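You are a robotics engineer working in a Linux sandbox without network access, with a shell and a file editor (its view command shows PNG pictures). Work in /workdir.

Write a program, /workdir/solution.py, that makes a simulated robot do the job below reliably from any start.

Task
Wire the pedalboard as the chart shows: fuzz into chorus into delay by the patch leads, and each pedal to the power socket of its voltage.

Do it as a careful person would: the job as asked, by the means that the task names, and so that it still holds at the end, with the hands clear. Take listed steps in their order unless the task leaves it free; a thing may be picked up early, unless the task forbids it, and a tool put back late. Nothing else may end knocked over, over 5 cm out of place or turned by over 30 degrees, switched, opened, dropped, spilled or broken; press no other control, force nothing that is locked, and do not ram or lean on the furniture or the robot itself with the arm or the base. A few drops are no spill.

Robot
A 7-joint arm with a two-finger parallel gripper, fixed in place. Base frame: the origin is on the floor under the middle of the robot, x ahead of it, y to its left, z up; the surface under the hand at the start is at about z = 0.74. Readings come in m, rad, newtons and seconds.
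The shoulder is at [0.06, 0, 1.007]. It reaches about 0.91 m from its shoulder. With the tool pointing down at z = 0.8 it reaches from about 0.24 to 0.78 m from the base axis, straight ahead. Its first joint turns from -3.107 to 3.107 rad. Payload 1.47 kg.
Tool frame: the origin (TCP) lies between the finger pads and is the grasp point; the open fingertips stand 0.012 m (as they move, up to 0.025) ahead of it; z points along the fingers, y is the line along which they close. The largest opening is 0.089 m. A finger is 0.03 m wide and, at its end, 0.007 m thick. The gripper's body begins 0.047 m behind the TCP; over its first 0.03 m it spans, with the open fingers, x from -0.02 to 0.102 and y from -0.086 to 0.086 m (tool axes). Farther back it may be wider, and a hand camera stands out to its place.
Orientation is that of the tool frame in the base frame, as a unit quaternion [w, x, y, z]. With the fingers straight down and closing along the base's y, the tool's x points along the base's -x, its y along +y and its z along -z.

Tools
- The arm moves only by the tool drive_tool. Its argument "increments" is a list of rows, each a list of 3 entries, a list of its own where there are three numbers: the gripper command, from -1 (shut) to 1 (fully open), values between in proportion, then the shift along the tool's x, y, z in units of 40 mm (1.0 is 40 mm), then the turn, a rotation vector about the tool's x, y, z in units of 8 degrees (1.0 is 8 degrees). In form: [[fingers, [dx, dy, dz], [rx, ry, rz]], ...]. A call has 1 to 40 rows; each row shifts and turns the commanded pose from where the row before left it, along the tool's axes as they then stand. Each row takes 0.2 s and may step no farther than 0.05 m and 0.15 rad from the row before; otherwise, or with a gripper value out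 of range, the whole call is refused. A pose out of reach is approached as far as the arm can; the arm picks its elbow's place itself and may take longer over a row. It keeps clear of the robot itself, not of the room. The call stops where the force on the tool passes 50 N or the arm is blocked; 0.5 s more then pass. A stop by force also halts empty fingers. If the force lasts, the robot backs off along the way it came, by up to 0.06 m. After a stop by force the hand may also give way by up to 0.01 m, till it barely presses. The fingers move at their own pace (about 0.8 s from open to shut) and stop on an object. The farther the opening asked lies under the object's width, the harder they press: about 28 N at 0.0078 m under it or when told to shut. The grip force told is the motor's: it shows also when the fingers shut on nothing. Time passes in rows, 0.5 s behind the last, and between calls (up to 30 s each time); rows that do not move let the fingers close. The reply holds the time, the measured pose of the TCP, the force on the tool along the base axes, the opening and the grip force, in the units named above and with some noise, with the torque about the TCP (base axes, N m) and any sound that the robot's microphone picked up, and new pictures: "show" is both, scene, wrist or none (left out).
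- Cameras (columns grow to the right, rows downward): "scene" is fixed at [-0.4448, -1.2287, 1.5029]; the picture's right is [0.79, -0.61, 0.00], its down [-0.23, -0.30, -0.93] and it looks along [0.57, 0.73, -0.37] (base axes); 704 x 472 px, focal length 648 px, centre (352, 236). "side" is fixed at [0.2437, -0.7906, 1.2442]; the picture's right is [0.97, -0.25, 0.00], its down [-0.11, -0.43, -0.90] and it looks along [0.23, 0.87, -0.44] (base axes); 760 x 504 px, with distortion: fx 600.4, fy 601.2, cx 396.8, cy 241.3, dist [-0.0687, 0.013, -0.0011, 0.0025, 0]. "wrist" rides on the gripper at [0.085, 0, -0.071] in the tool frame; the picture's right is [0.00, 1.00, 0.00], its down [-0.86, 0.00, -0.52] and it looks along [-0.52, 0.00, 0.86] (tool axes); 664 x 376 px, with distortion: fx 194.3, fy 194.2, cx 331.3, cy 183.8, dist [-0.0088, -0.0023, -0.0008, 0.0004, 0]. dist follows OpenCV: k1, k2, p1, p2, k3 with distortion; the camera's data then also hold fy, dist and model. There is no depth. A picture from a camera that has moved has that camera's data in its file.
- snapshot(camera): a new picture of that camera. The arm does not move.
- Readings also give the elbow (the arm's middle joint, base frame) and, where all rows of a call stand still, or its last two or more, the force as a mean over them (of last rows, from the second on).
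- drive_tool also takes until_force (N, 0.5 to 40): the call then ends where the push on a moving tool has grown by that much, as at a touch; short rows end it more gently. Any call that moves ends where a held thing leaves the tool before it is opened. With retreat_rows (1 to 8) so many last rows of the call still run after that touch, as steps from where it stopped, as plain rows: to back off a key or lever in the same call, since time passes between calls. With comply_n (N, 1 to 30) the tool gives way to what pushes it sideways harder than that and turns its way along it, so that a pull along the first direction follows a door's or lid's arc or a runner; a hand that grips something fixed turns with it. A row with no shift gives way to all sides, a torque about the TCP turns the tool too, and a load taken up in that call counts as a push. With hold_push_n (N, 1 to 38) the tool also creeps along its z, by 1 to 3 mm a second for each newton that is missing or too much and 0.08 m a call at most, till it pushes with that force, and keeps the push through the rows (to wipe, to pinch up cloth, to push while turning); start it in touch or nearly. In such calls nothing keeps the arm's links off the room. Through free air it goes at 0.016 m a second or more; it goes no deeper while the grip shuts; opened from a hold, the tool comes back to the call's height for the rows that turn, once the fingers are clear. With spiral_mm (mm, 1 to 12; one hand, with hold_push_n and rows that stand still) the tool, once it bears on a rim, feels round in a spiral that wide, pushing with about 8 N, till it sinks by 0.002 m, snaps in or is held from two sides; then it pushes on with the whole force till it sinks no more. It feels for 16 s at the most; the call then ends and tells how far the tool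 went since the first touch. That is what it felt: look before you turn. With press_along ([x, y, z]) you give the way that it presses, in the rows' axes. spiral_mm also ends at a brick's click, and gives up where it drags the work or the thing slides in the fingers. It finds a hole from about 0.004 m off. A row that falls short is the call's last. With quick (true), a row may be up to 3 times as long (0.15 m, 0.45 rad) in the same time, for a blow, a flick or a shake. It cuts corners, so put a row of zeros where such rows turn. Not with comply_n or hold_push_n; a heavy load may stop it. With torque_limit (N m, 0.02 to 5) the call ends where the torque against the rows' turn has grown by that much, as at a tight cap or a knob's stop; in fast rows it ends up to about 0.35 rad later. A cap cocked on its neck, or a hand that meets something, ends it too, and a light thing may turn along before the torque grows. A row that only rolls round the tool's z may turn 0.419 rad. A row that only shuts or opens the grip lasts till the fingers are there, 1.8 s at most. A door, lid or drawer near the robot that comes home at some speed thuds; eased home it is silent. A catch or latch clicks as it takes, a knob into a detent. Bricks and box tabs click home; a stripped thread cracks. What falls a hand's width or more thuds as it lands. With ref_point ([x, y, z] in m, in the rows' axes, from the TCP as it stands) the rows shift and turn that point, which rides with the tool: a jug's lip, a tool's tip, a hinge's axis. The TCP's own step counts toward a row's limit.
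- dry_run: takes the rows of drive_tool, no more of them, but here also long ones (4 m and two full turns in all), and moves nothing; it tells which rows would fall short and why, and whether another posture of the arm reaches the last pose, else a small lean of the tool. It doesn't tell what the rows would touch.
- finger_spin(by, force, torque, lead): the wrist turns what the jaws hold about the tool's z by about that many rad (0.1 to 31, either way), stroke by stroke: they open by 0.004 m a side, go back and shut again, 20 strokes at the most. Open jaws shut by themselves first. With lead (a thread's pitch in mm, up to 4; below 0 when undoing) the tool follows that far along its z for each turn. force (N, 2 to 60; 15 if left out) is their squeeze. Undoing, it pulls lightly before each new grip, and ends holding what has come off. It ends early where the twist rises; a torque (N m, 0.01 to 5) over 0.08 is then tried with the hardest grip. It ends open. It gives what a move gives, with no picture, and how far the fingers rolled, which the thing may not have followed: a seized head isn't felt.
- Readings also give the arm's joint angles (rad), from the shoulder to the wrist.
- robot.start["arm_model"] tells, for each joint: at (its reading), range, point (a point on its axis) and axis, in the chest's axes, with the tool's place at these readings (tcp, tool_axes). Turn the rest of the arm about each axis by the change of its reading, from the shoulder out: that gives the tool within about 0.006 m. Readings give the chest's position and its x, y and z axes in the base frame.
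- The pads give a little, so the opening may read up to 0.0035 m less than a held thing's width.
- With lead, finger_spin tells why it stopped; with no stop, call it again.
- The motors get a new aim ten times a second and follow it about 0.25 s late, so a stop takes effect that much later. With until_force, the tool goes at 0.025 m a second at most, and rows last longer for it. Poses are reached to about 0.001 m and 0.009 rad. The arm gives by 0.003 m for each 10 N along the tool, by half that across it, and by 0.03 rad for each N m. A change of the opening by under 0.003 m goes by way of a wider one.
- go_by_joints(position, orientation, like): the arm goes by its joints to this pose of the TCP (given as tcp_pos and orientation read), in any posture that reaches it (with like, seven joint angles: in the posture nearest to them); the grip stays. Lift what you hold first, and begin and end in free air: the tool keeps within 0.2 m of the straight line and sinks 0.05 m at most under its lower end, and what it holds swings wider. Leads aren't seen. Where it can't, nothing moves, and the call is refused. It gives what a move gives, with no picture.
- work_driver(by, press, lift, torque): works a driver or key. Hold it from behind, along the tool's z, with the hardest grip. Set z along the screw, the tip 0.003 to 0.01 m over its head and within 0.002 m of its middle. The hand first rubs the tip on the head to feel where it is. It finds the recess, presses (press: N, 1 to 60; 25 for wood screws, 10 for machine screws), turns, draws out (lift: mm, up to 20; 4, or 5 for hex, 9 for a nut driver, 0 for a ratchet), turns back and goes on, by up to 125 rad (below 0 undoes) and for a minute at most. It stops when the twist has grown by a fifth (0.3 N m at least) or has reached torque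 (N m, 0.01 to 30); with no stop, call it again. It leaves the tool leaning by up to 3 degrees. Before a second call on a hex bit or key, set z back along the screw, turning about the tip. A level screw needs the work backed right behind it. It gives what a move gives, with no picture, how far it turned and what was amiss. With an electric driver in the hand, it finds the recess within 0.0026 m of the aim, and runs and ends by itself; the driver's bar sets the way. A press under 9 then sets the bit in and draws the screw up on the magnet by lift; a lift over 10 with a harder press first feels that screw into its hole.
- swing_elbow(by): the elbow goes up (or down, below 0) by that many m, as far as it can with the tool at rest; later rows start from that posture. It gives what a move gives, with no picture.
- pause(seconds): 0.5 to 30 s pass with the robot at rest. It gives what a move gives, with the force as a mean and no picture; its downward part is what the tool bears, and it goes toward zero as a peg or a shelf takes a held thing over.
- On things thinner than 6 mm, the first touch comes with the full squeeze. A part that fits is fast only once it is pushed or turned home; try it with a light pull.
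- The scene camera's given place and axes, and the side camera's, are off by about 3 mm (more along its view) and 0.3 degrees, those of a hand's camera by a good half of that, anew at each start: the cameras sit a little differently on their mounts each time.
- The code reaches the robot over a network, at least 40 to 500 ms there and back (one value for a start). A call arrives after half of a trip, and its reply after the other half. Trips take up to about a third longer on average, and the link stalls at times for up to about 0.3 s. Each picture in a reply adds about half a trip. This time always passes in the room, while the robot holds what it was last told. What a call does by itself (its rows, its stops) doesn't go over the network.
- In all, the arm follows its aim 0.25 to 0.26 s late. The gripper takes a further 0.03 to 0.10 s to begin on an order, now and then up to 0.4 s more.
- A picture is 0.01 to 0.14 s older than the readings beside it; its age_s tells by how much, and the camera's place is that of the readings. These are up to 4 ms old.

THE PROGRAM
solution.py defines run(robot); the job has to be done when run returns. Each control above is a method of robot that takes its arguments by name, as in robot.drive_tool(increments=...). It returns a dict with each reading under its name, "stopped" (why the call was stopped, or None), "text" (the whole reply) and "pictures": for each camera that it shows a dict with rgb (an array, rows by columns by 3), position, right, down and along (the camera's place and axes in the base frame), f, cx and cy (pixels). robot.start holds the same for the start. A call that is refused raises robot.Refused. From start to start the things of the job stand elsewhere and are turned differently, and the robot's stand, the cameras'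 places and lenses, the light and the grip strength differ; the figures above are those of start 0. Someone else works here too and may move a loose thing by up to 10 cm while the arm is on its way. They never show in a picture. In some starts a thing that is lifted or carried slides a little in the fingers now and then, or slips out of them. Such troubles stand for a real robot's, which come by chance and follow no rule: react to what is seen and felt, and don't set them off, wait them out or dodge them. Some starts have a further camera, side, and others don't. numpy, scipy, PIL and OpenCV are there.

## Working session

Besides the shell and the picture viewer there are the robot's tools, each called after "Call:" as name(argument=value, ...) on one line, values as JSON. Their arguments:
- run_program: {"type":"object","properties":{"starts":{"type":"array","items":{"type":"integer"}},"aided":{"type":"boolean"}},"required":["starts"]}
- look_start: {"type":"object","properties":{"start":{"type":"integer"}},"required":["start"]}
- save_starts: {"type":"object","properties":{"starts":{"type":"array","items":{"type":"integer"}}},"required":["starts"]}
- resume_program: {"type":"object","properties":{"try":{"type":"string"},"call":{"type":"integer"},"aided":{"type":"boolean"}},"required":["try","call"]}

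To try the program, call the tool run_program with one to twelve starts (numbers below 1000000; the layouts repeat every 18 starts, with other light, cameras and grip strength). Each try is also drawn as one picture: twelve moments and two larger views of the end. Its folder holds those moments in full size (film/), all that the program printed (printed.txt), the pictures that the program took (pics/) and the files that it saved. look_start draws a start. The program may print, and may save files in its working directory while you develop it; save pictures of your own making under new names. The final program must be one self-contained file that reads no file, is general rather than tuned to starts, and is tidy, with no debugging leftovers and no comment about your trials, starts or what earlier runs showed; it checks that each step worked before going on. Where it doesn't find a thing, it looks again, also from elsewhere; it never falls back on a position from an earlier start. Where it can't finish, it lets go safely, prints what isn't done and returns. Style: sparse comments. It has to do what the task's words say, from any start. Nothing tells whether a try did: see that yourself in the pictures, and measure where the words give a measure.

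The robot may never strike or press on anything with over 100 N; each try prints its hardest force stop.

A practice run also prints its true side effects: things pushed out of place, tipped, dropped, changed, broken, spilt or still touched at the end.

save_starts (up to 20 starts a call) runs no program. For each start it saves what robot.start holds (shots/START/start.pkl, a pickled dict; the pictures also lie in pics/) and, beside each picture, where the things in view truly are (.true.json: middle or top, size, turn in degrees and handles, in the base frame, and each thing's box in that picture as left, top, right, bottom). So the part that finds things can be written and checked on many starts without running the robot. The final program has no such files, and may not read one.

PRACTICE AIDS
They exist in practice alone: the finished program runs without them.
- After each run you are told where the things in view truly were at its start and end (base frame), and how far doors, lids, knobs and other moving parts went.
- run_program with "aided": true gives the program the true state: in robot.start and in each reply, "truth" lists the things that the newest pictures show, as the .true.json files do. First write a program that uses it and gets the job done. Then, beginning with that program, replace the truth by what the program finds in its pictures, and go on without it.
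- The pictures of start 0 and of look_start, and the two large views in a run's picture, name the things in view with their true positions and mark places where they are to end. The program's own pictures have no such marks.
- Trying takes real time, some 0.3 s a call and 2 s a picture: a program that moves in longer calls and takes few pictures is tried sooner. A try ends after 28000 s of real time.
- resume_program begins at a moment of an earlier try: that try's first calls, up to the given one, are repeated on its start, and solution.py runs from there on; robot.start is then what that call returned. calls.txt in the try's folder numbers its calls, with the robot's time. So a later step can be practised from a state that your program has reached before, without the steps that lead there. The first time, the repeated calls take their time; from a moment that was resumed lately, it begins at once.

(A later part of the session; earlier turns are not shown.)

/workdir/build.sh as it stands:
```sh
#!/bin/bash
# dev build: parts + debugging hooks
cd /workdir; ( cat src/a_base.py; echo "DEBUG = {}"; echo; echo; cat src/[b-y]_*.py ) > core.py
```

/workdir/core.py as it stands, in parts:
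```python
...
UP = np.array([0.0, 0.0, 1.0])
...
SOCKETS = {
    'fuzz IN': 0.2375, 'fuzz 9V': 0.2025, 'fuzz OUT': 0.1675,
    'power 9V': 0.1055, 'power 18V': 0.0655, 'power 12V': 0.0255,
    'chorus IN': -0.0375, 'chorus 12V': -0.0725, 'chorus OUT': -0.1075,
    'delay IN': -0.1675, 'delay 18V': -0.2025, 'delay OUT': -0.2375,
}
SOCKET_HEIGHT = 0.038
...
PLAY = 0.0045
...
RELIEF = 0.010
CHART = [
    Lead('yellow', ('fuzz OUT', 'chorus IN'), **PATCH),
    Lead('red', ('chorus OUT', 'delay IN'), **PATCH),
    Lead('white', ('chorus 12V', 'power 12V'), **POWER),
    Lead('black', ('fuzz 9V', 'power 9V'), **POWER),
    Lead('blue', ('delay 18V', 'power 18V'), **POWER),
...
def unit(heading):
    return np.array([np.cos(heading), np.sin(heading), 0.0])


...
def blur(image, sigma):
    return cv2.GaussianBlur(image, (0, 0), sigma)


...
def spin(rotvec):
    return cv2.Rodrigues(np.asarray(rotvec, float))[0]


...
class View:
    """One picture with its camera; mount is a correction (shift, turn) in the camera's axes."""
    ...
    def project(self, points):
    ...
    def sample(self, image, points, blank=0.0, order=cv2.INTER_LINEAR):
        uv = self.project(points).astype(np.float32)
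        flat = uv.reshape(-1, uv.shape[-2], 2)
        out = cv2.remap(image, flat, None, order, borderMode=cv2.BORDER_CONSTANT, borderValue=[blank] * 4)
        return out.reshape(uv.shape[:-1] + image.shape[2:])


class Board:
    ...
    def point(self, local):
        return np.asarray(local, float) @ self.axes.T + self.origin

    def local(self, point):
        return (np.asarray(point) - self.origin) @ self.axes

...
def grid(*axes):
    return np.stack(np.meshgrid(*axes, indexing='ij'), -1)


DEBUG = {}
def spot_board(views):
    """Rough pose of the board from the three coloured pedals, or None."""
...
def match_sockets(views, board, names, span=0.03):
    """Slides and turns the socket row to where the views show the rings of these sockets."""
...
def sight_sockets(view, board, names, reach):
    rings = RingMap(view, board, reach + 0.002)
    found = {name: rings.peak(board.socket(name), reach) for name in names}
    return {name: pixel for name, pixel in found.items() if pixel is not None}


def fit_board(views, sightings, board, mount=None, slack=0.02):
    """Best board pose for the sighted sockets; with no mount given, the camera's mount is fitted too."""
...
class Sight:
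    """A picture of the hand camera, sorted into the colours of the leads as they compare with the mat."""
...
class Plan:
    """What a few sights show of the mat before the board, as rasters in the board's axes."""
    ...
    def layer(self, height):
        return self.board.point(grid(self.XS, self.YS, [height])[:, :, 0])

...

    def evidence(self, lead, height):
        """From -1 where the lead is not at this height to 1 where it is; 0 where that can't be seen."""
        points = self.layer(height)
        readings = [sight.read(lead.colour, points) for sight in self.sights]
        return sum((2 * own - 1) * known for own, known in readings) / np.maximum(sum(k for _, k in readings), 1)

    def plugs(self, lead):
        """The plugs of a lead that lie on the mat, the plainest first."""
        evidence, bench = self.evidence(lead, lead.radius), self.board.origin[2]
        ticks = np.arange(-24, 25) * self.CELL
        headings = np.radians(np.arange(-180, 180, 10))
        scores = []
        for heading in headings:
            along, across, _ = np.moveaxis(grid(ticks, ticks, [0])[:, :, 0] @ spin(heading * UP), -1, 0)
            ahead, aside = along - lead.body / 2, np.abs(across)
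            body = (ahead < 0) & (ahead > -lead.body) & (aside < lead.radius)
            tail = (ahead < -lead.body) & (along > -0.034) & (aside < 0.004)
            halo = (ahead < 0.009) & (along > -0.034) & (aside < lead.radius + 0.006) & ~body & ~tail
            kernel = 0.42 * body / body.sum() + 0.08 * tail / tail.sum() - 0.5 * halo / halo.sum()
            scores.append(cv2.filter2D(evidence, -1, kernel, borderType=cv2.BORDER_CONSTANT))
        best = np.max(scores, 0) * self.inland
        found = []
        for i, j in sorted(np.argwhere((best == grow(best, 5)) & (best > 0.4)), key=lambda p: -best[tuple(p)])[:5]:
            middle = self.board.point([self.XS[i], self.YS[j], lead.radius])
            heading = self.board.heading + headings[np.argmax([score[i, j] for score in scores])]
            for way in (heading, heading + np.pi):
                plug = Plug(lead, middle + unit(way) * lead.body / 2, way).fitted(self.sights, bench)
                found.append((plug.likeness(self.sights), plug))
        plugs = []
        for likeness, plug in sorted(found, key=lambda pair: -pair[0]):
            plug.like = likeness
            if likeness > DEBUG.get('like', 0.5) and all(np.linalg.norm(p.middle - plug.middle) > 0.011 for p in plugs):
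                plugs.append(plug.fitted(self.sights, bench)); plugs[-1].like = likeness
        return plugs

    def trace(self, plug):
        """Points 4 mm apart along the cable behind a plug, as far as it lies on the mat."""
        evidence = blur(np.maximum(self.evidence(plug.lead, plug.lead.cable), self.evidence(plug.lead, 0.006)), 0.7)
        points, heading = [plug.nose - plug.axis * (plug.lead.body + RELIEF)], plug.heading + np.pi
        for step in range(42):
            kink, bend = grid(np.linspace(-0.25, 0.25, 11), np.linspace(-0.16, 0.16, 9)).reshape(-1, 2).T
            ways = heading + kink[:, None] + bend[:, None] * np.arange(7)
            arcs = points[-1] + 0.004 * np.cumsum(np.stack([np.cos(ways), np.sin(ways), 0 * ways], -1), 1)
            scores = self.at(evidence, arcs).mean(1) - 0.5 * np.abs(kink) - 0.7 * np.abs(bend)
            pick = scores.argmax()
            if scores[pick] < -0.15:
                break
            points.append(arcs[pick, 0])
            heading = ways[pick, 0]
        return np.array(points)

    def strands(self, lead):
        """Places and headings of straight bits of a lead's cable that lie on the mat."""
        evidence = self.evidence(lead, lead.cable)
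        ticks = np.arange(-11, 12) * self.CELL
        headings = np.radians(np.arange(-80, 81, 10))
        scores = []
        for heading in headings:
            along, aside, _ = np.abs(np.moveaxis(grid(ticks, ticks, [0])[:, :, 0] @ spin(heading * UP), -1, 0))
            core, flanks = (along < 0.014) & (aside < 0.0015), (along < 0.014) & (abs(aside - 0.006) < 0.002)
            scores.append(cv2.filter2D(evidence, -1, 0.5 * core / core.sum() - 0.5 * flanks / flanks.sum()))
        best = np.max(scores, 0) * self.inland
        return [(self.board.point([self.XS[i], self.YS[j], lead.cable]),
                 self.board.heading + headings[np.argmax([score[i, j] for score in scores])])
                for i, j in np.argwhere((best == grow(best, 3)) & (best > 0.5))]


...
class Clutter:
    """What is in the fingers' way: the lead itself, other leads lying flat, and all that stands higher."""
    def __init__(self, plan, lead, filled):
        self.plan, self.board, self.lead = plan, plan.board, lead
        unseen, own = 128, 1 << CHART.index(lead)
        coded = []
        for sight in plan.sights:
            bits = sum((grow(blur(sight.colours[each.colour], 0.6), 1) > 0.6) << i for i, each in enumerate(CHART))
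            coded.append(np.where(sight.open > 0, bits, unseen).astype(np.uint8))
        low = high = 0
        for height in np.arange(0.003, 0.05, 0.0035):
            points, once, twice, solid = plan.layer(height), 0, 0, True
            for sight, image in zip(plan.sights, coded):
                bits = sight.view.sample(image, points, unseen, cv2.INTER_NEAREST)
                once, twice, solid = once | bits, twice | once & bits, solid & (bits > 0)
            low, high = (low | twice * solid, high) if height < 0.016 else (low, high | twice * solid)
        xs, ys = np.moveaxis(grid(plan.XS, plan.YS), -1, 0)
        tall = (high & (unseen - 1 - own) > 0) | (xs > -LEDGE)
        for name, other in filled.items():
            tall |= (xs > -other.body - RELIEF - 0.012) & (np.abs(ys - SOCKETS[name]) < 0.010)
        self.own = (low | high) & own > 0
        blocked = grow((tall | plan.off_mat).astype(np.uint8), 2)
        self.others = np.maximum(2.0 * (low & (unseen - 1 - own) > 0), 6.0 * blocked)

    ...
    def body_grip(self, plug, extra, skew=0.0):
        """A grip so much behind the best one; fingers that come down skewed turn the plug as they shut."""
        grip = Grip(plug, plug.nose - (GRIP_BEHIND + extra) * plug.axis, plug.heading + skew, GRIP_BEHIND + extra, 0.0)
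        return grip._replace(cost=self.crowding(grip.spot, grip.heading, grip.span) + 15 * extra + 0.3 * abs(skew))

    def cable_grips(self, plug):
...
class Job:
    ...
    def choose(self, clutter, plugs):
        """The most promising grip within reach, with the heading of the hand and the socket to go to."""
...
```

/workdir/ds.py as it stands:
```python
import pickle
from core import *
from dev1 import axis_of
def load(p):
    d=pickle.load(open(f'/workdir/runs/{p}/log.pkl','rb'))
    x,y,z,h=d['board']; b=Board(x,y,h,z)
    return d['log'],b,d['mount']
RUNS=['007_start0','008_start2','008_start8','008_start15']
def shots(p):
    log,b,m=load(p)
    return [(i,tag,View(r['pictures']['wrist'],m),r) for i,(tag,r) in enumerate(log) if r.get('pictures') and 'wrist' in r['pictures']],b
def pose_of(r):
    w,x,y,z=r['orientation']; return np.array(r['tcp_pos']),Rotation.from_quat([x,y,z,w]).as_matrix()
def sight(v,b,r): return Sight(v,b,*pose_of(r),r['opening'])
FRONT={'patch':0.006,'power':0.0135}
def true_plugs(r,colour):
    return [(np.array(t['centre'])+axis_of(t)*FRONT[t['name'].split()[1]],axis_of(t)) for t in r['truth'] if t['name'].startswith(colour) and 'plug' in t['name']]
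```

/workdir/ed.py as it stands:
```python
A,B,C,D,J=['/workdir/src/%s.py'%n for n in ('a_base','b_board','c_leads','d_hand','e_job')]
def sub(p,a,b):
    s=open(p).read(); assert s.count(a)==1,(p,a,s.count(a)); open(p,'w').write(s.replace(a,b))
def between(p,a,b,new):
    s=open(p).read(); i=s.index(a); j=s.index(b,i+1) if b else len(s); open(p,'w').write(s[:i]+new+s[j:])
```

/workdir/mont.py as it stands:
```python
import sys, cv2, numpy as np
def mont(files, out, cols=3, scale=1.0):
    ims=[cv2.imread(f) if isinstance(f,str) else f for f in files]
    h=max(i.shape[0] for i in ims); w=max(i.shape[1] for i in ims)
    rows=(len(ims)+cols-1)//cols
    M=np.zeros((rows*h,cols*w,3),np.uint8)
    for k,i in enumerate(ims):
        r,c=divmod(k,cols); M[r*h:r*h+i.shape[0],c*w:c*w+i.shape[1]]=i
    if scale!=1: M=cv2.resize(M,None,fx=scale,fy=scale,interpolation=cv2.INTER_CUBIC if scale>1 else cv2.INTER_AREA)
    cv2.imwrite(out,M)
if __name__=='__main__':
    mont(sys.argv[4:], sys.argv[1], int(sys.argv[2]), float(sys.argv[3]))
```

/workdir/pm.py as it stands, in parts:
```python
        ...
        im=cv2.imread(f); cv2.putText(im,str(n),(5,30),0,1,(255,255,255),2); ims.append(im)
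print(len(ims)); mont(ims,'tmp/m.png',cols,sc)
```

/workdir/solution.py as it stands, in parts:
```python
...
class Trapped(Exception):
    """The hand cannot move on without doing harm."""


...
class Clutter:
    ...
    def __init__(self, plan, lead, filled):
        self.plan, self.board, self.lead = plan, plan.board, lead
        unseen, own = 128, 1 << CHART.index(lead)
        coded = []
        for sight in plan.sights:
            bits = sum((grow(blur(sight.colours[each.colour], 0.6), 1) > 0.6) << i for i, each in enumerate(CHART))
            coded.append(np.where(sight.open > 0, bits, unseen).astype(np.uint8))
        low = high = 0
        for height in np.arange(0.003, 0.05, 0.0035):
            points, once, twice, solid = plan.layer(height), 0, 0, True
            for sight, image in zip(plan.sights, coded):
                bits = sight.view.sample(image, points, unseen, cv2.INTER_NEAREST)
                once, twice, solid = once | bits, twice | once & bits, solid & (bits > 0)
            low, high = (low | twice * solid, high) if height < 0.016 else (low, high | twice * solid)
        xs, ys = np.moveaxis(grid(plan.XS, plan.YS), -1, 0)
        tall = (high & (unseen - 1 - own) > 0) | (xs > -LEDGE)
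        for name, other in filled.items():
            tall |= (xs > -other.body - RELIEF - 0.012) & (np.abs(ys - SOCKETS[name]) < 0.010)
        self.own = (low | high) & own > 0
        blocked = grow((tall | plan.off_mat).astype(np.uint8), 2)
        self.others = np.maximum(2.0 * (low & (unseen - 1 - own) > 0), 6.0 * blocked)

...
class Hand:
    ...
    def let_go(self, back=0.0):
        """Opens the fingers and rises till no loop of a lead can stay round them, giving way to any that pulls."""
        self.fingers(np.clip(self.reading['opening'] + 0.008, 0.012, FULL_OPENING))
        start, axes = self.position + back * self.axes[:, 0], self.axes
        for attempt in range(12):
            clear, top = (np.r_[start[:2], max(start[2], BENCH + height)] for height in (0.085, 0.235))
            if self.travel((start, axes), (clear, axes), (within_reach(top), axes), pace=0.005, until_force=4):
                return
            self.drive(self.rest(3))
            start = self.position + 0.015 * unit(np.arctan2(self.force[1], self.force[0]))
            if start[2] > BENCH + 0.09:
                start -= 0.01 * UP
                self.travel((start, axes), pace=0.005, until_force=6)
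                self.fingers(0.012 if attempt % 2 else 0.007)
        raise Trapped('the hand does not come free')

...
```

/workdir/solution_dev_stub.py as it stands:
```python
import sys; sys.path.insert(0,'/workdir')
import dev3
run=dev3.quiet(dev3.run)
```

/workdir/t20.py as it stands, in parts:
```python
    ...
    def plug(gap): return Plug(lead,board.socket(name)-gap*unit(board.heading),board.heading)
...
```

```bash
cd /workdir && cat > cases.py <<'EOF'
"""Every choice in the logs: its plan's pictures, board and filled sockets."""
import glob, json, os
from ds import *
LEAD={l.colour:l for l in CHART}
def cases(run):
    log,_,_=load(run)
    for i,(tag,r) in enumerate(log):
        if tag=='note' and r['kind']=='choose':
            x,y,z,h=r['board']; b=Board(x,y,h,z)
            pics=[q for t,q in log[max(0,i-40):i] if t!='note' and q.get('pictures') and 'wrist' in q['pictures']][-5:]
            sights=[sight(View(q['pictures']['wrist'],r['mount']),b,q) for q in pics]
            yield dict(run=run,time=pics[-1]['time'],board=b,sights=sights,lead=LEAD[r['colour']],filled={k:LEAD[c] for k,c in r['filled'].items()},spot=r['spot'],start=log[0][1],mount=r['mount'])
def pic(run,n):
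    p=json.load(open(f'runs/{run}/pics/{n:03d}_wrist.json')); p['rgb']=cv2.imread(f'runs/{run}/pics/{n:03d}_wrist.png')[...,::-1].copy(); return p
def tool_of(p):
    cam=np.array([p['right'],p['down'],p['along']]); a=np.radians(31.2)
    own=np.array([[0,1,0],[-np.cos(a),0,-np.sin(a)],[-np.sin(a),0,np.cos(a)]])
    axes=cam.T@own
    return np.array(p['position'])-axes@[0.085,0,-0.071],axes
def case108(numbers):
    run='016_start108'; names=list(SOCKETS)
    views=[View(pic(run,n)) for n in (5,7,8,10,11,12,14)]
    b=match_sockets(views[:2],spot_board([View(pic(run,4))]),names); m=np.zeros(6)
    for reach in (0.005,0.003,0.002):
        b,m,miss=fit_board(views,[sight_sockets(View(v.picture,m),b,names,reach) for v in views],b,None)
    filled={n:l for l in CHART[:3] for n in l.sockets}; filled['fuzz 9V']=CHART[3]
    for ns in numbers:
        ps=[pic(run,n) for n in ns]
        yield dict(run=run,time=ns[0],board=b,sights=[Sight(View(p,m),b,*tool_of(p),0.02) for p in ps],lead=CHART[3],filled=filled,spot=None,mount=m,start=load('015_start36')[0][0][1])
RUNS=sorted(os.path.basename(os.path.dirname(p)) for p in glob.glob('/workdir/runs/01[25]_start*/log.pkl'))
def top(plan,height=0.006,k=2):
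    pts=plan.layer(height); v=plan.sights[2]
    ims=[s.view.sample(s.view.rgb.astype(np.float32),pts) for s in plan.sights]; ws=[s.view.sample(s.clear,pts)[...,None]*w for s,w in zip(plan.sights,(1e-3,1e-2,1,1e-2,1e-3))]
    im=sum(i*w for i,w in zip(ims,ws))/np.maximum(sum(ws),1e-9)
    return (255*(im/255)**0.55).astype(np.uint8)[...,::-1]
EOF
cat > t30.py <<'EOF'
from cases import *
for c in case108([range(283,288),range(300,305)]):
    plan=Plan(c['board'],c['sights']); print(c['board'].origin,c['board'].heading)
    plugs=plan.plugs(c['lead']); cl=Clutter(plan,c['lead'],c['filled'])
    for p in plugs:
        print(c['board'].local(p.nose),p.heading,p.like,[round(cl.body_grip(p,e).cost,2) for e in (0,0.004,0.011)],min([g.cost for g in cl.cable_grips(p)]+[9]))
print(RUNS)
EOF
python3 t30.py; nproc
```

```text
[ 0.578641   -0.02187602  0.7398296 ] -0.005451253998163773
[-0.04338205  0.18780755  0.00459104] 0.31526336034906355 0.6135960633412638 [np.float64(2.38), np.float64(2.24), np.float64(2.18)] 0.6836676182878454
[ 0.578641   -0.02187602  0.7398296 ] -0.005451253998163773
[-0.07584307  0.22071439  0.00554565] -0.11284246057657632 0.6131511894468487 [np.float64(0.19), np.float64(0.36), np.float64(0.51)] 0.558
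['015_start36', '015_start38', '015_start40', '015_start42', '015_start44', '015_start45', '015_start46', '015_start47', '015_start48', '015_start49', '015_start51', '015_start52']
2
```

```bash
cd /workdir && cat > tmp/e3.py <<'EOF'
from ed import *
sub(C,'''    def evidence(self, lead, height):
        """From -1 where the lead is not at this height to 1 where it is; 0 where that can't be seen."""
        points = self.layer(height)
''','''    def evidence(self, lead, points):
        """From -1 where the lead is not to 1 where it is; 0 where that can't be seen."""
''')
sub(C,"self.evidence(lead, lead.radius), self","self.evidence(lead, self.layer(lead.radius)), self")
sub(C,"""        evidence = blur(np.maximum(self.evidence(plug.lead, plug.lead.cable), self.evidence(plug.lead, 0.006)), 0.7)
""","""        evidence = blur(np.maximum(*(self.evidence(plug.lead, self.layer(z)) for z in (plug.lead.cable, 0.006))), 0.7)
""")
sub(C,"self.evidence(lead, lead.cable)","self.evidence(lead, self.layer(lead.cable))")
sub(C,'''    def strands(self, lead):
''','''    def overhang(self, lead, name):
        """Points 4 mm apart along the cable of the plug in a socket, till it comes down on the mat."""
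        points = [self.board.point([-lead.body - RELIEF, SOCKETS[name], SOCKET_HEIGHT])]
        way, nudges = -unit(self.board.heading), grid(*[np.linspace(-0.25, 0.25, 11)] * 2).reshape(-1, 2)
        while len(points) < 36 and points[-1][2] > self.board.origin[2] + 0.006:
            side = np.cross(UP, way)
            ways = way + nudges @ [side, np.cross(way, side)]
            ways /= np.linalg.norm(ways, axis=1, keepdims=True)
            lines = points[-1] + 0.004 * np.arange(1, 6)[:, None, None] * ways
            scores = self.evidence(lead, lines).mean(0) - 0.4 * np.linalg.norm(nudges, axis=1)
            if scores.max() < -0.3:
                break
            way = ways[scores.argmax()]
            points.append(points[-1] + 0.004 * way)
        return np.array(points)

    def strands(self, lead):
''')
sub(C,"""            tall |= (xs > -other.body - RELIEF - 0.012) & (np.abs(ys - SOCKETS[name]) < 0.010)
""","""            tall |= (xs > -other.body - RELIEF - 0.012) & (np.abs(ys - SOCKETS[name]) < 0.010)
            for x, y, _ in self.board.local(plan.overhang(lead, name)) if other == lead else ():
                tall |= np.hypot(xs - x, ys - y) < 0.003
""")
EOF
PYTHONPATH=. python3 tmp/e3.py && ./build.sh && cat > t31.py <<'EOF'
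from cases import *
from mont import mont
import itertools,time,sys
ims=[]
for c in itertools.chain(case108([range(283,288),range(300,305)]),*map(cases,RUNS)):
    lead,b=c['lead'],c['board']; names=[n for n in lead.sockets if n in c['filled']]
    if not names: continue
    plan=Plan(b,c['sights']); t=time.time(); pts=plan.overhang(lead,names[0]); t=time.time()-t
    s=c['sights'][2]; im=(255*(s.view.rgb[...,::-1]/255)**0.55).astype(np.uint8).copy()
    s=min(c['sights'][1:4],key=lambda s:abs(abs(b.local(s.view.origin)[1]-SOCKETS[names[0]])-0.05)); im=(255*(s.view.rgb[...,::-1]/255)**0.55).astype(np.uint8).copy()
    uv=s.view.project(pts)
    for u in uv[::2]: cv2.circle(im,tuple(np.round(u).astype(int)),1,(255,0,255),-1)
    cx,cy=np.clip(uv[len(uv)//2],[90,90],[664-90,376-90]).astype(int)
    im=im[cy-90:cy+90,cx-90:cx+90].copy()
    cv2.putText(im,'%s %d n%d z%d'%(c['run'][9:],c['time'],len(pts),b.local(pts[-1])[2]*1000),(2,12),0,0.42,(255,255,255),1)
    ims.append(im)
print(len(ims),t); mont(ims[:60],'tmp/m.png',10,1.0); mont(ims[60:],'tmp/m2.png',10,1.0)
EOF
time python3 t31.py
```

```text
116 0.2055959701538086
real	1m2.672s
user	0m58.448s
sys	0m1.347s
```

View /workdir/tmp/m.png

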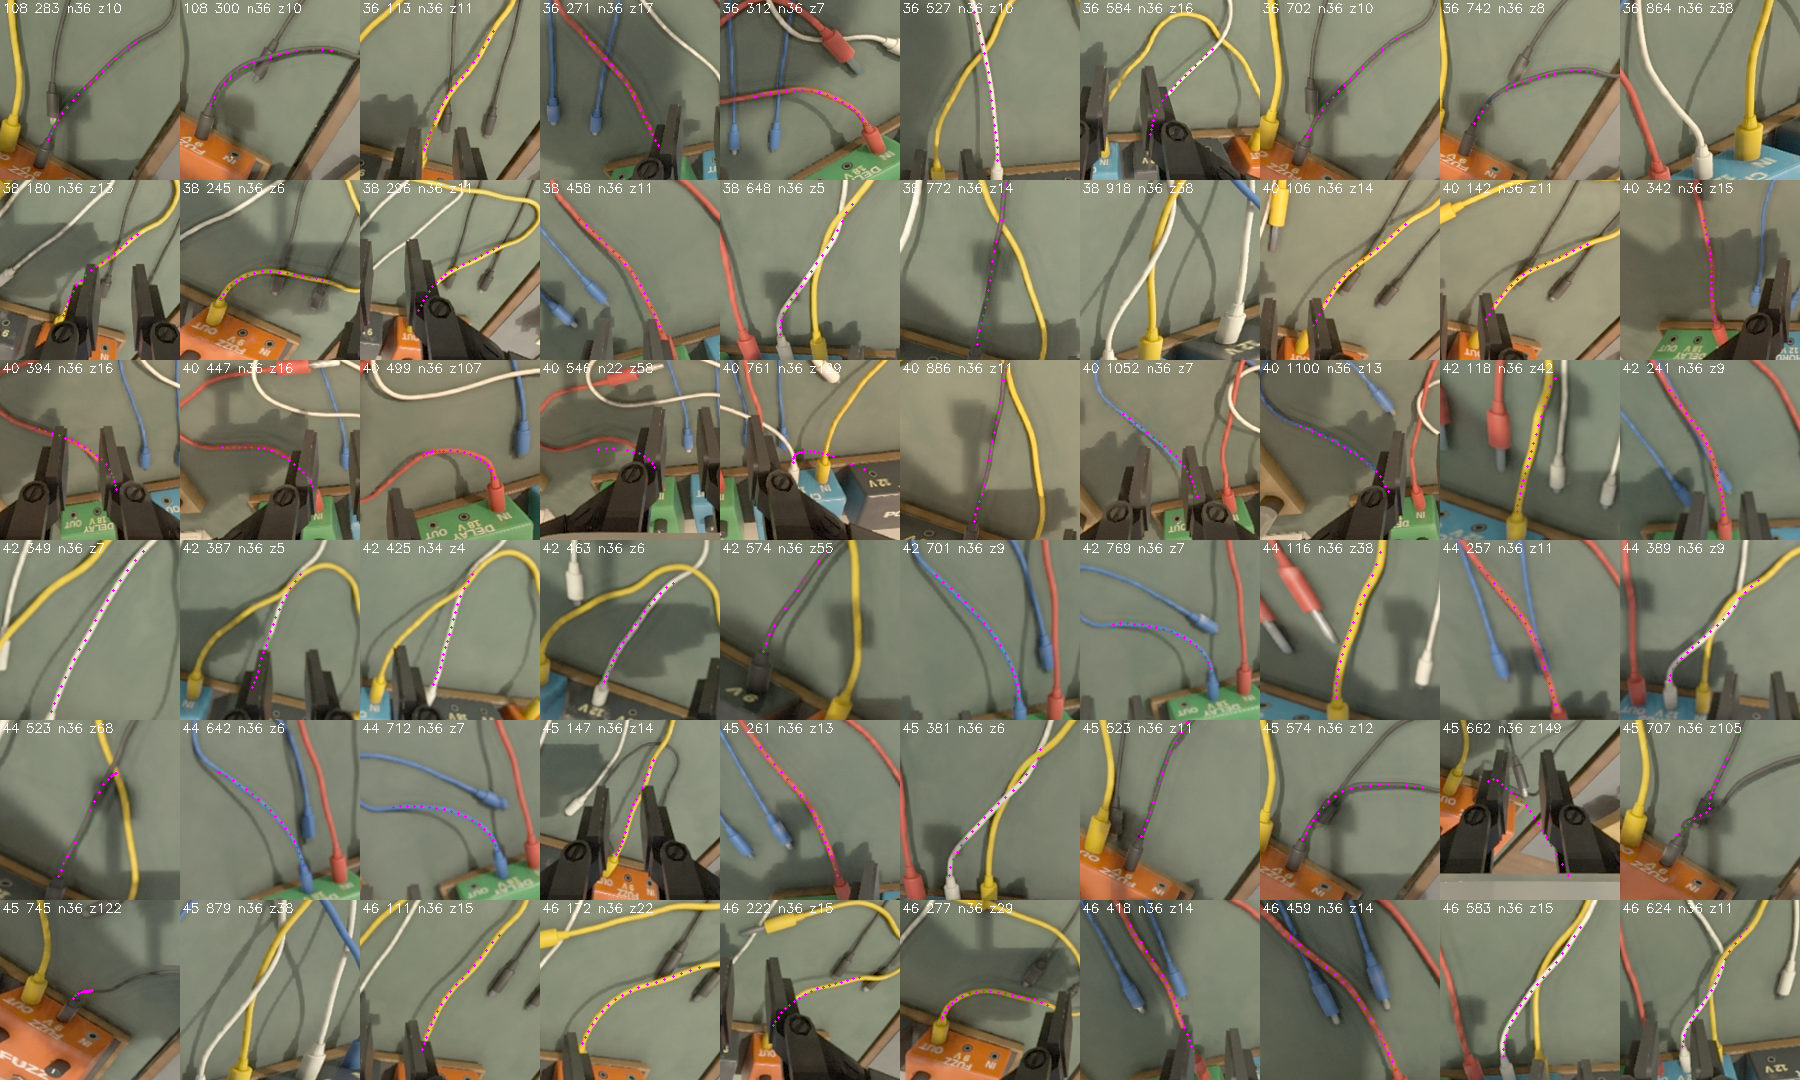

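```bash
cd /workdir && cat > tmp/e4.py <<'EOF'
from ed import *
sub(C,"""            scores = self.evidence(lead, lines).mean(0) - 0.4 * np.linalg.norm(nudges, axis=1)
""","""            scores = (self.evidence(lead, lines).mean(0) - 0.4 * np.linalg.norm(nudges, axis=1)
                      - 2 * np.maximum(np.abs(ways[:, 2] + 0.2) - 0.2, 0))
""")
EOF
PYTHONPATH=. python3 tmp/e4.py && ./build.sh && python3 t31.py && cat > t32.py <<'EOF'
from cases import *
from mont import mont
import itertools,sys,core
class Fake:
    def __init__(s,start): s.start=start
def decide(c,plan,plugs):
    j=Job(Fake(c['start'])); j.board=c['board']; j.filled=c['filled']; j.places={c['lead']:c['spot']}
    cl=Clutter(plan,c['lead'],c['filled']); g,h,n=j.choose(cl,plugs); cost=[o[0] for o in DEBUG['options'] if o[1] is g][0]
    return cl,g,h,n,cost
def box(im,b,g,col):
    pts=g.spot+np.array([[-.015,-1,0],[.015,-1,0],[.015,1,0],[-.015,1,0]])*[1,g.span+PLAY+0.008,0]@spin(g.heading*UP).T
    l=b.local(pts); uv=np.c_[(l[:,1]-Plan.YS[0])/Plan.CELL,(l[:,0]-Plan.XS[0])/Plan.CELL]
    cv2.polylines(im,[np.round(uv*2).astype(np.int32)],True,col,1)
ims=[]; real=Plan.overhang
for c in itertools.chain(case108([range(283,288),range(300,305)]),*map(cases,RUNS)):
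    lead,b=c['lead'],c['board']; names=[n for n in lead.sockets if n in c['filled']]
    if not names: continue
    plan=Plan(b,c['sights']); plugs=plan.plugs(lead)[:1]
    if not plugs: continue
    Plan.overhang=lambda *a:np.zeros((0,3)); old=decide(c,plan,plugs); Plan.overhang=real; new=decide(c,plan,plugs)
    if np.linalg.norm(old[1].spot-new[1].spot)>0.006 or old[3]!=new[3]:
        print(c['run'],c['time'],lead.colour,'old',old[3],round(old[1].behind*1000),round(old[4],2),'new',new[3],round(new[1].behind*1000),round(new[4],2))
        im=cv2.resize(top(plan),None,fx=2,fy=2,interpolation=cv2.INTER_CUBIC)
        l=b.local(plan.overhang(lead,names[0]))
        for u in np.c_[(l[:,1]-Plan.YS[0])/Plan.CELL,(l[:,0]-Plan.XS[0])/Plan.CELL]: cv2.circle(im,tuple(np.round(u*2).astype(int)),1,(255,0,255),-1)
        box(im,b,old[1],(0,0,255)); box(im,b,new[1],(0,255,0))
        cx=int(np.clip((b.local(old[1].spot)[1]-Plan.YS[0])/Plan.CELL*2,150,im.shape[1]-150))
        im=im[40:,cx-150:cx+150].copy(); cv2.putText(im,'%s %d'%(c['run'][9:],c['time']),(2,14),0,0.5,(255,255,255),1); ims.append(im)
mont(ims,'tmp/m3.png',6,1.0)
EOF
time python3 t32.py
```

```text
116 0.20925474166870117
016_start108 300 black old power 9V 20 0.19 new None 73 0.56
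015_start36 742.2 black old power 9V 20 0.0 new None 48 0.49
015_start42 769.5 blue old power 18V 20 0.25 new None 48 0.51
015_start44 712.8 blue old power 18V 24 0.46 new None 48 0.49
015_start45 574.9 black old power 9V 24 0.06 new None 92 0.62
015_start45 707.4 black old power 9V 24 0.09 new None 52 0.5
015_start52 875.7 blue old power 18V 24 0.26 new None 48 0.49
real	4m24.903s
user	4m27.360s
sys	0m4.504s
```

View /workdir/tmp/m3.png

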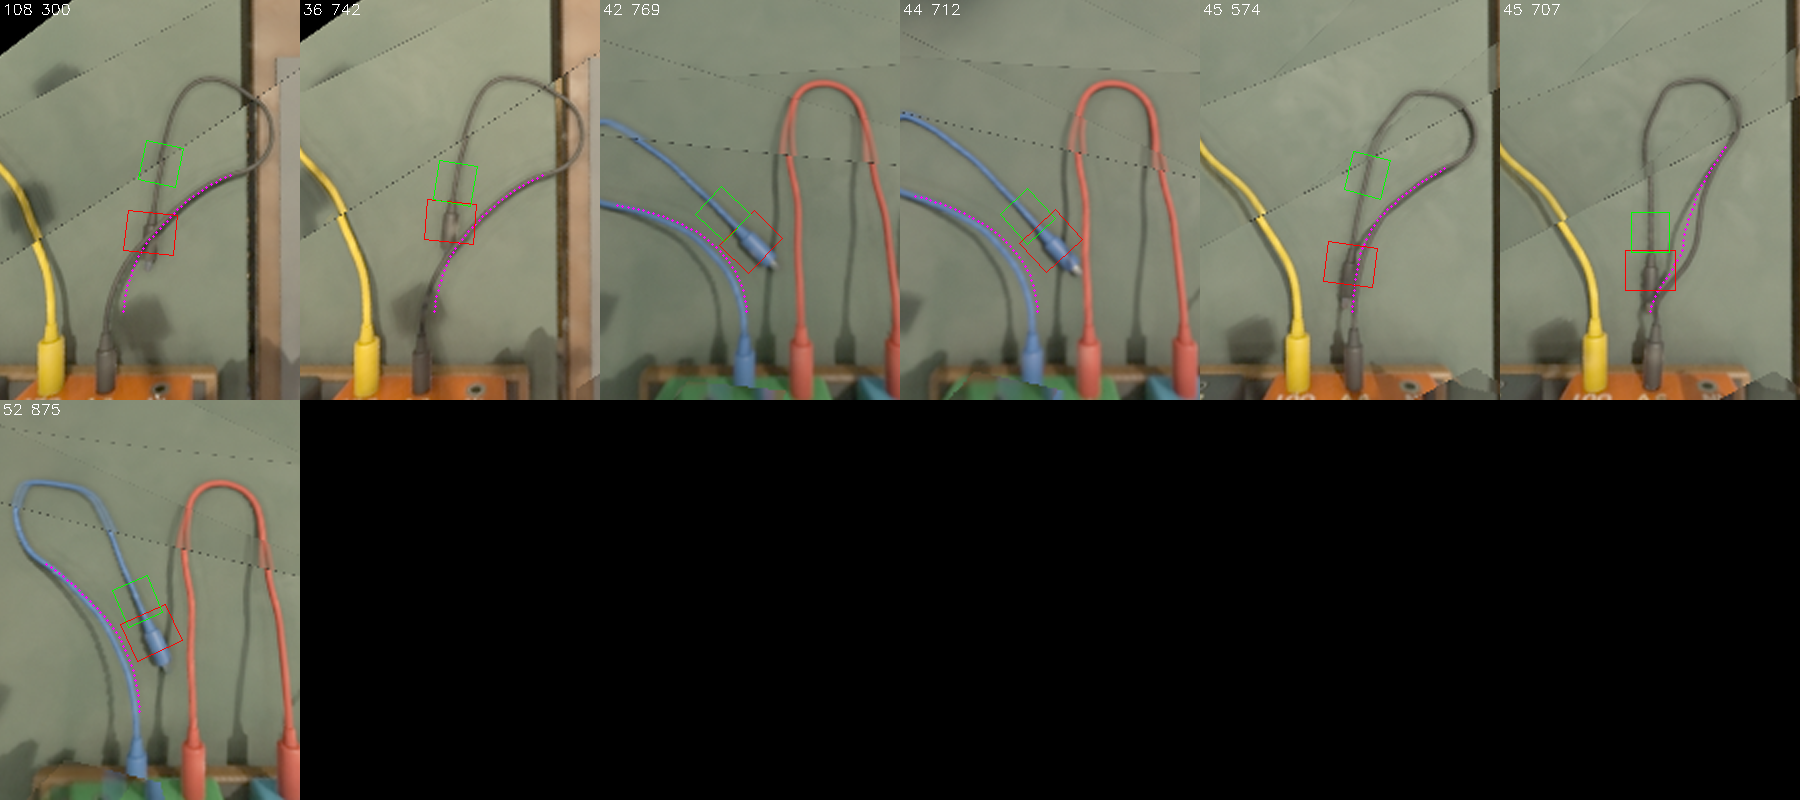

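```bash
cd /workdir && sed -n '/ 523 black/,/ 8[0-9][0-9] blue/p' runs/015_start45/notes.txt | cut -c1-170; grep -n "def fingers" -A4 src/d_hand.py; python3 - <<'EOF'
# how closely does the opening follow the command at the looks?
from cases import *
d=[]
for run in RUNS:
    log,b,m=load(run)
    for t,r in log:
        if t in('locate','sweep','inspect','survey','measure_board') and r.get('pictures'): d.append(r['opening']-0.02)
    e=[r['opening'] for t,r in log if t=='take' and r.get('pictures')]
    print(run,np.round(sorted(e),4)[[0,-1]],end=' ')
print(np.percentile(d,[0,1,50,99,100]))
EOF
```

```text
105:    def fingers(self, opening):
106-        self.set_opening(opening)
107-        self.drive(self.rest(1))
108-
109-    def let_go(self, back=0.0):
015_start36 [0.0123 0.0306] 015_start38 [0.0135 0.0276] 015_start40 [0.0122 0.0324] 015_start42 [0.0117 0.0232] 015_start44 [0.0127 0.0228] 015_start45 [0.0122 0.023 ] 015_start46 [0.0125 0.0233] 015_start47 [0.012 0.023] 015_start48 [0.0118 0.0232] 015_start49 [0.0123 0.0233] 015_start51 [0.0121 0.023 ] 015_start52 [0.0123 0.0229] [-1.e-03 -1.e-03 -1.e-04  6.e-04  6.e-04]
```

```bash
cd /workdir && awk '$1>500 && $1<830' runs/015_start45/notes.txt | cut -c1-170; python3 - <<'EOF'
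from cases import *
# finger-only calls that took long, and body grips whose descent was stopped by touch
for run in RUNS:
    log,b,m=load(run); L=[(t,r) for t,r in log if t!='note']
    for (t0,p),(t,r) in zip(L,L[1:]):
        if t=='take' and r['grip_force']>15 and p['grip_force']<10:
            dt=r['time']-p['time']
            if dt>1.6 or (p['stopped'] and r['opening']>0.01): print(run,r['time'],round(dt,1),r['opening'],'touch' if p['stopped'] else '',round((p['tcp_pos'][2]-b.origin[2]-0.025)*1000,1),r['moment'])
EOF
```

```text
  506   seat True open 12.1 z 1.4 | p(0,-0,0) s(9,-0,-0)@-0.03
  524 black [-8, 172, 7] 17 like 0.57 err 5.6
  524   -> SHIFT [-149, 146] at 144 0.77 0B:5.0 0c:0.8
  554   laid open 2.5 z 0.4 [-179, 246] 0
  575 black [-48, 198, 7] -7 like 0.61 err 1.5
  575   -> power 9V [-72, 201] at 24 0.06 0B:0.1 0c:0.6
  594   carry stopped row 10: the force on the tool changed b [-50, 112, 84]
  614   laid open 12.3 z 1.1 [-72, 241] 33
  632   sweep {'blue': [-83, -231]}
  641   sweep {'blue': [-73, -281]}
  651   sweep {'blue': [-74, -281]}
  662 black HIDDEN
  662   -> SHIFT [-132, 263] at 73 0.37 0c:0.4
  677   carry stopped row 23: the force on the tool changed b [-183, 268, 33]
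  689   laid open 2.6 z 0.6 [-202, 273] 18
  707 black [-43, 203, 6] 0 like 0.61 err 1.9
  707   -> SHIFT [-93, 203] at 48 0.49 0B:0.1 0c:0.5
  737   laid open 6.5 z 1.0 [-183, 183] 27
  745 black [-118, 167, 4] -28 like 0.64 err 2.1
  745   -> power 9V [-135, 177] at 20 0.00 0B:0.0 0c:0.5
  781   seat True open 11.9 z 1.0 | p(3,-0,0) s(9,-0,0)
  801 blue [-70, -228, 6] 11 like 0.83 err 0.5; [-60, -279, 6] 11 like 0.83 err 0.5
  801   -> power 18V [-89, -232] at 20 0.00 0B:0.0 0c:0.5 1B:0.3 1c:0.5
015_start36 325.3 1.1 0.0141 touch 3.3 [0.01, -0.01, 0.0]
015_start36 757.5 5.6 0.0119 touch 4.0 [0.05, -0.06, -0.06]
015_start36 814.1 1.1 0.012 touch 0.5 [-0.01, -0.02, -0.04]
015_start38 77.5 1.8 0.0038  0.8 [0.0, -0.06, 0.0]
015_start38 128.1 1.8 0.0145 touch 3.8 [0.0, 0.03, 0.02]
015_start38 258.7 1.7 0.0037  1.4 [0.03, -0.05, 0.02]
015_start38 481.8 1.8 0.0143  0.9 [0.01, -0.02, 0.02]
015_start38 553.0 1.6 0.0121  1.2 [-0.02, 0.01, 0.01]
015_start38 601.0 1.6 0.0119  1.3 [-0.02, -0.01, 0.01]
015_start38 662.4 1.7 0.0121  2.4 [-0.01, 0.0, -0.04]
015_start38 861.9 1.6 0.012  1.0 [-0.01, -0.01, 0.01]
015_start40 156.2 1.2 0.0142 touch 3.8 [0.01, 0.0, -0.02]
```

```bash
cd /workdir && python3 - <<'EOF'
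import glob,re,collections
d=collections.defaultdict(list)
for f in sorted(glob.glob('runs/01[0-5]_start*/notes.txt')):
    col=None
    for l in open(f):
        m=re.match(r'\s*\d+ (yellow|red|white|black|blue) ',l)
        if m: col=m[1]
        m=re.search(r'-> \S+.* at (\d+)',l)
        if m: at=int(m[1])
        m=re.search(r'laid open ([\d.]+)',l)
        if m and float(m[1])<10: d['patch' if col in('yellow','red') else 'power'].append((float(m[1]),at))
        if 'carry stopped' in l or 'alone' in l or 'slipped' in l: print(f[5:-10],col,at,l.strip()[:110])
for k,v in d.items(): print(k,len(v),sorted(v)[:3],sorted(v)[-14:])
EOF
```

```text
011_start10 white 31 844   carry stopped row 6: the force on the tool changed by [-38, 85, 44]
011_start11 black 20 black lead: it slipped from the fingers
011_start13 blue 48 705   carry stopped row 37: the force on the tool changed b [-175, -63, 33]
011_start13 blue 24 1001   carry stopped row 16: the force on the tool changed b [-42, 64, 61]
011_start6 white 84 white lead: the fingers did not shut on it alone
012_start32 blue 56 862   carry stopped row 9: the force on the tool changed by [-90, -206, 35]
012_start34 blue 116 1899   carry stopped row 37: the force on the tool changed b [-172, -218, 33]
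013_start39 red 24 360   carry stopped row 6: the force on the tool changed by [-52, -103, 44]
015_start40 yellow 86 The yellow lead: the fingers did not shut on it alone
015_start45 black 24 594   carry stopped row 10: the force on the tool changed b [-50, 112, 84]
015_start45 black 73 677   carry stopped row 23: the force on the tool changed b [-183, 268, 33]
015_start47 white 104 The white lead: the fingers did not shut on it alone
015_start47 blue 140 The blue lead: the fingers did not shut on it alone
015_start48 blue 96 780   carry stopped row 28: the force on the tool changed b [-179, -208, 34]
015_start49 red 24 251   carry stopped row 8: the force on the tool changed by [-86, -64, 55]
015_start49 red 24 252   carry stopped row 3: the force on the tool changed by [-86, -63, 56]
015_start49 blue 56 786   carry stopped row 34: the force on the tool changed b [-180, -73, 33]
patch 54 [(3.1, 58), (3.2, 74), (3.4, 78)] [(5.9, 54), (5.9, 54), (5.9, 54), (5.9, 54), (6.1, 54), (6.2, 54), (6.2, 54), (6.3, 54), (6.3, 54), (6.4, 54), (6.4, 54), (6.5, 54), (6.5, 54), (6.6, 54)]
power 89 [(1.6, 116), (1.7, 100), (1.7, 172)] [(6.0, 48), (6.0, 48), (6.1, 48), (6.2, 48), (6.3, 48), (6.3, 48), (6.4, 48), (6.4, 48), (6.4, 48), (6.4, 48), (6.5, 48), (6.5, 48), (6.5, 48), (6.6, 48)]
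```

```bash
cd /workdir && cat > tmp/e5.py <<'EOF'
from ed import *
sub(C,"""            for x, y, _ in self.board.local(plan.overhang(lead, name)) if other == lead else ():
                tall |= np.hypot(xs - x, ys - y) < 0.003
""","")
sub(C,"""        self.others = np.maximum(2.0""","""        for name in set(lead.sockets) & set(filled):
            for x, y, _ in self.board.local(plan.overhang(lead, name)):
                blocked |= np.hypot(xs - x, ys - y) < 0.004
        self.others = np.maximum(2.0""")
sub(D,"""pace=0.005, until_force=4):
                return
""","""pace=0.005, until_force=4):
                if self.reading['opening'] < 0.002:
                    raise Trapped('the fingers do not open')
                return
""")
sub(A,"The hand cannot move on without doing harm.","The hand cannot go on.")
EOF
PYTHONPATH=. python3 tmp/e5.py && ./build.sh && time python3 t32.py && cp solution_dev_stub.py solution.py
```

```text
016_start108 300 black old power 9V 20 0.19 new None 73 0.56
015_start36 742.2 black old power 9V 20 0.0 new None 48 0.49
015_start45 574.9 black old power 9V 24 0.06 new None 84 0.6
015_start45 707.4 black old power 9V 24 0.09 new None 48 0.49
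real	4m47.187s
user	4m49.132s
sys	0m4.807s
```

```bash
cd /workdir && cat solution.py && grep -n "overhang\|do not open" core.py
```

```text
import sys; sys.path.insert(0,'/workdir')
import dev3
run=dev3.quiet(dev3.run)
475:    def overhang(self, lead, name):
554:            for x, y, _ in self.board.local(plan.overhang(lead, name)):
564:        overhang = self.board.local(spots)[..., 0] + 0.058 * abs(np.sin(turn)) + 0.015 * abs(np.cos(turn))
566:        return others.mean(-1) + 3 * own.mean(-1) + 2 * ramp(overhang, -0.006, 0.004)
729:                    raise Trapped('the fingers do not open')
```

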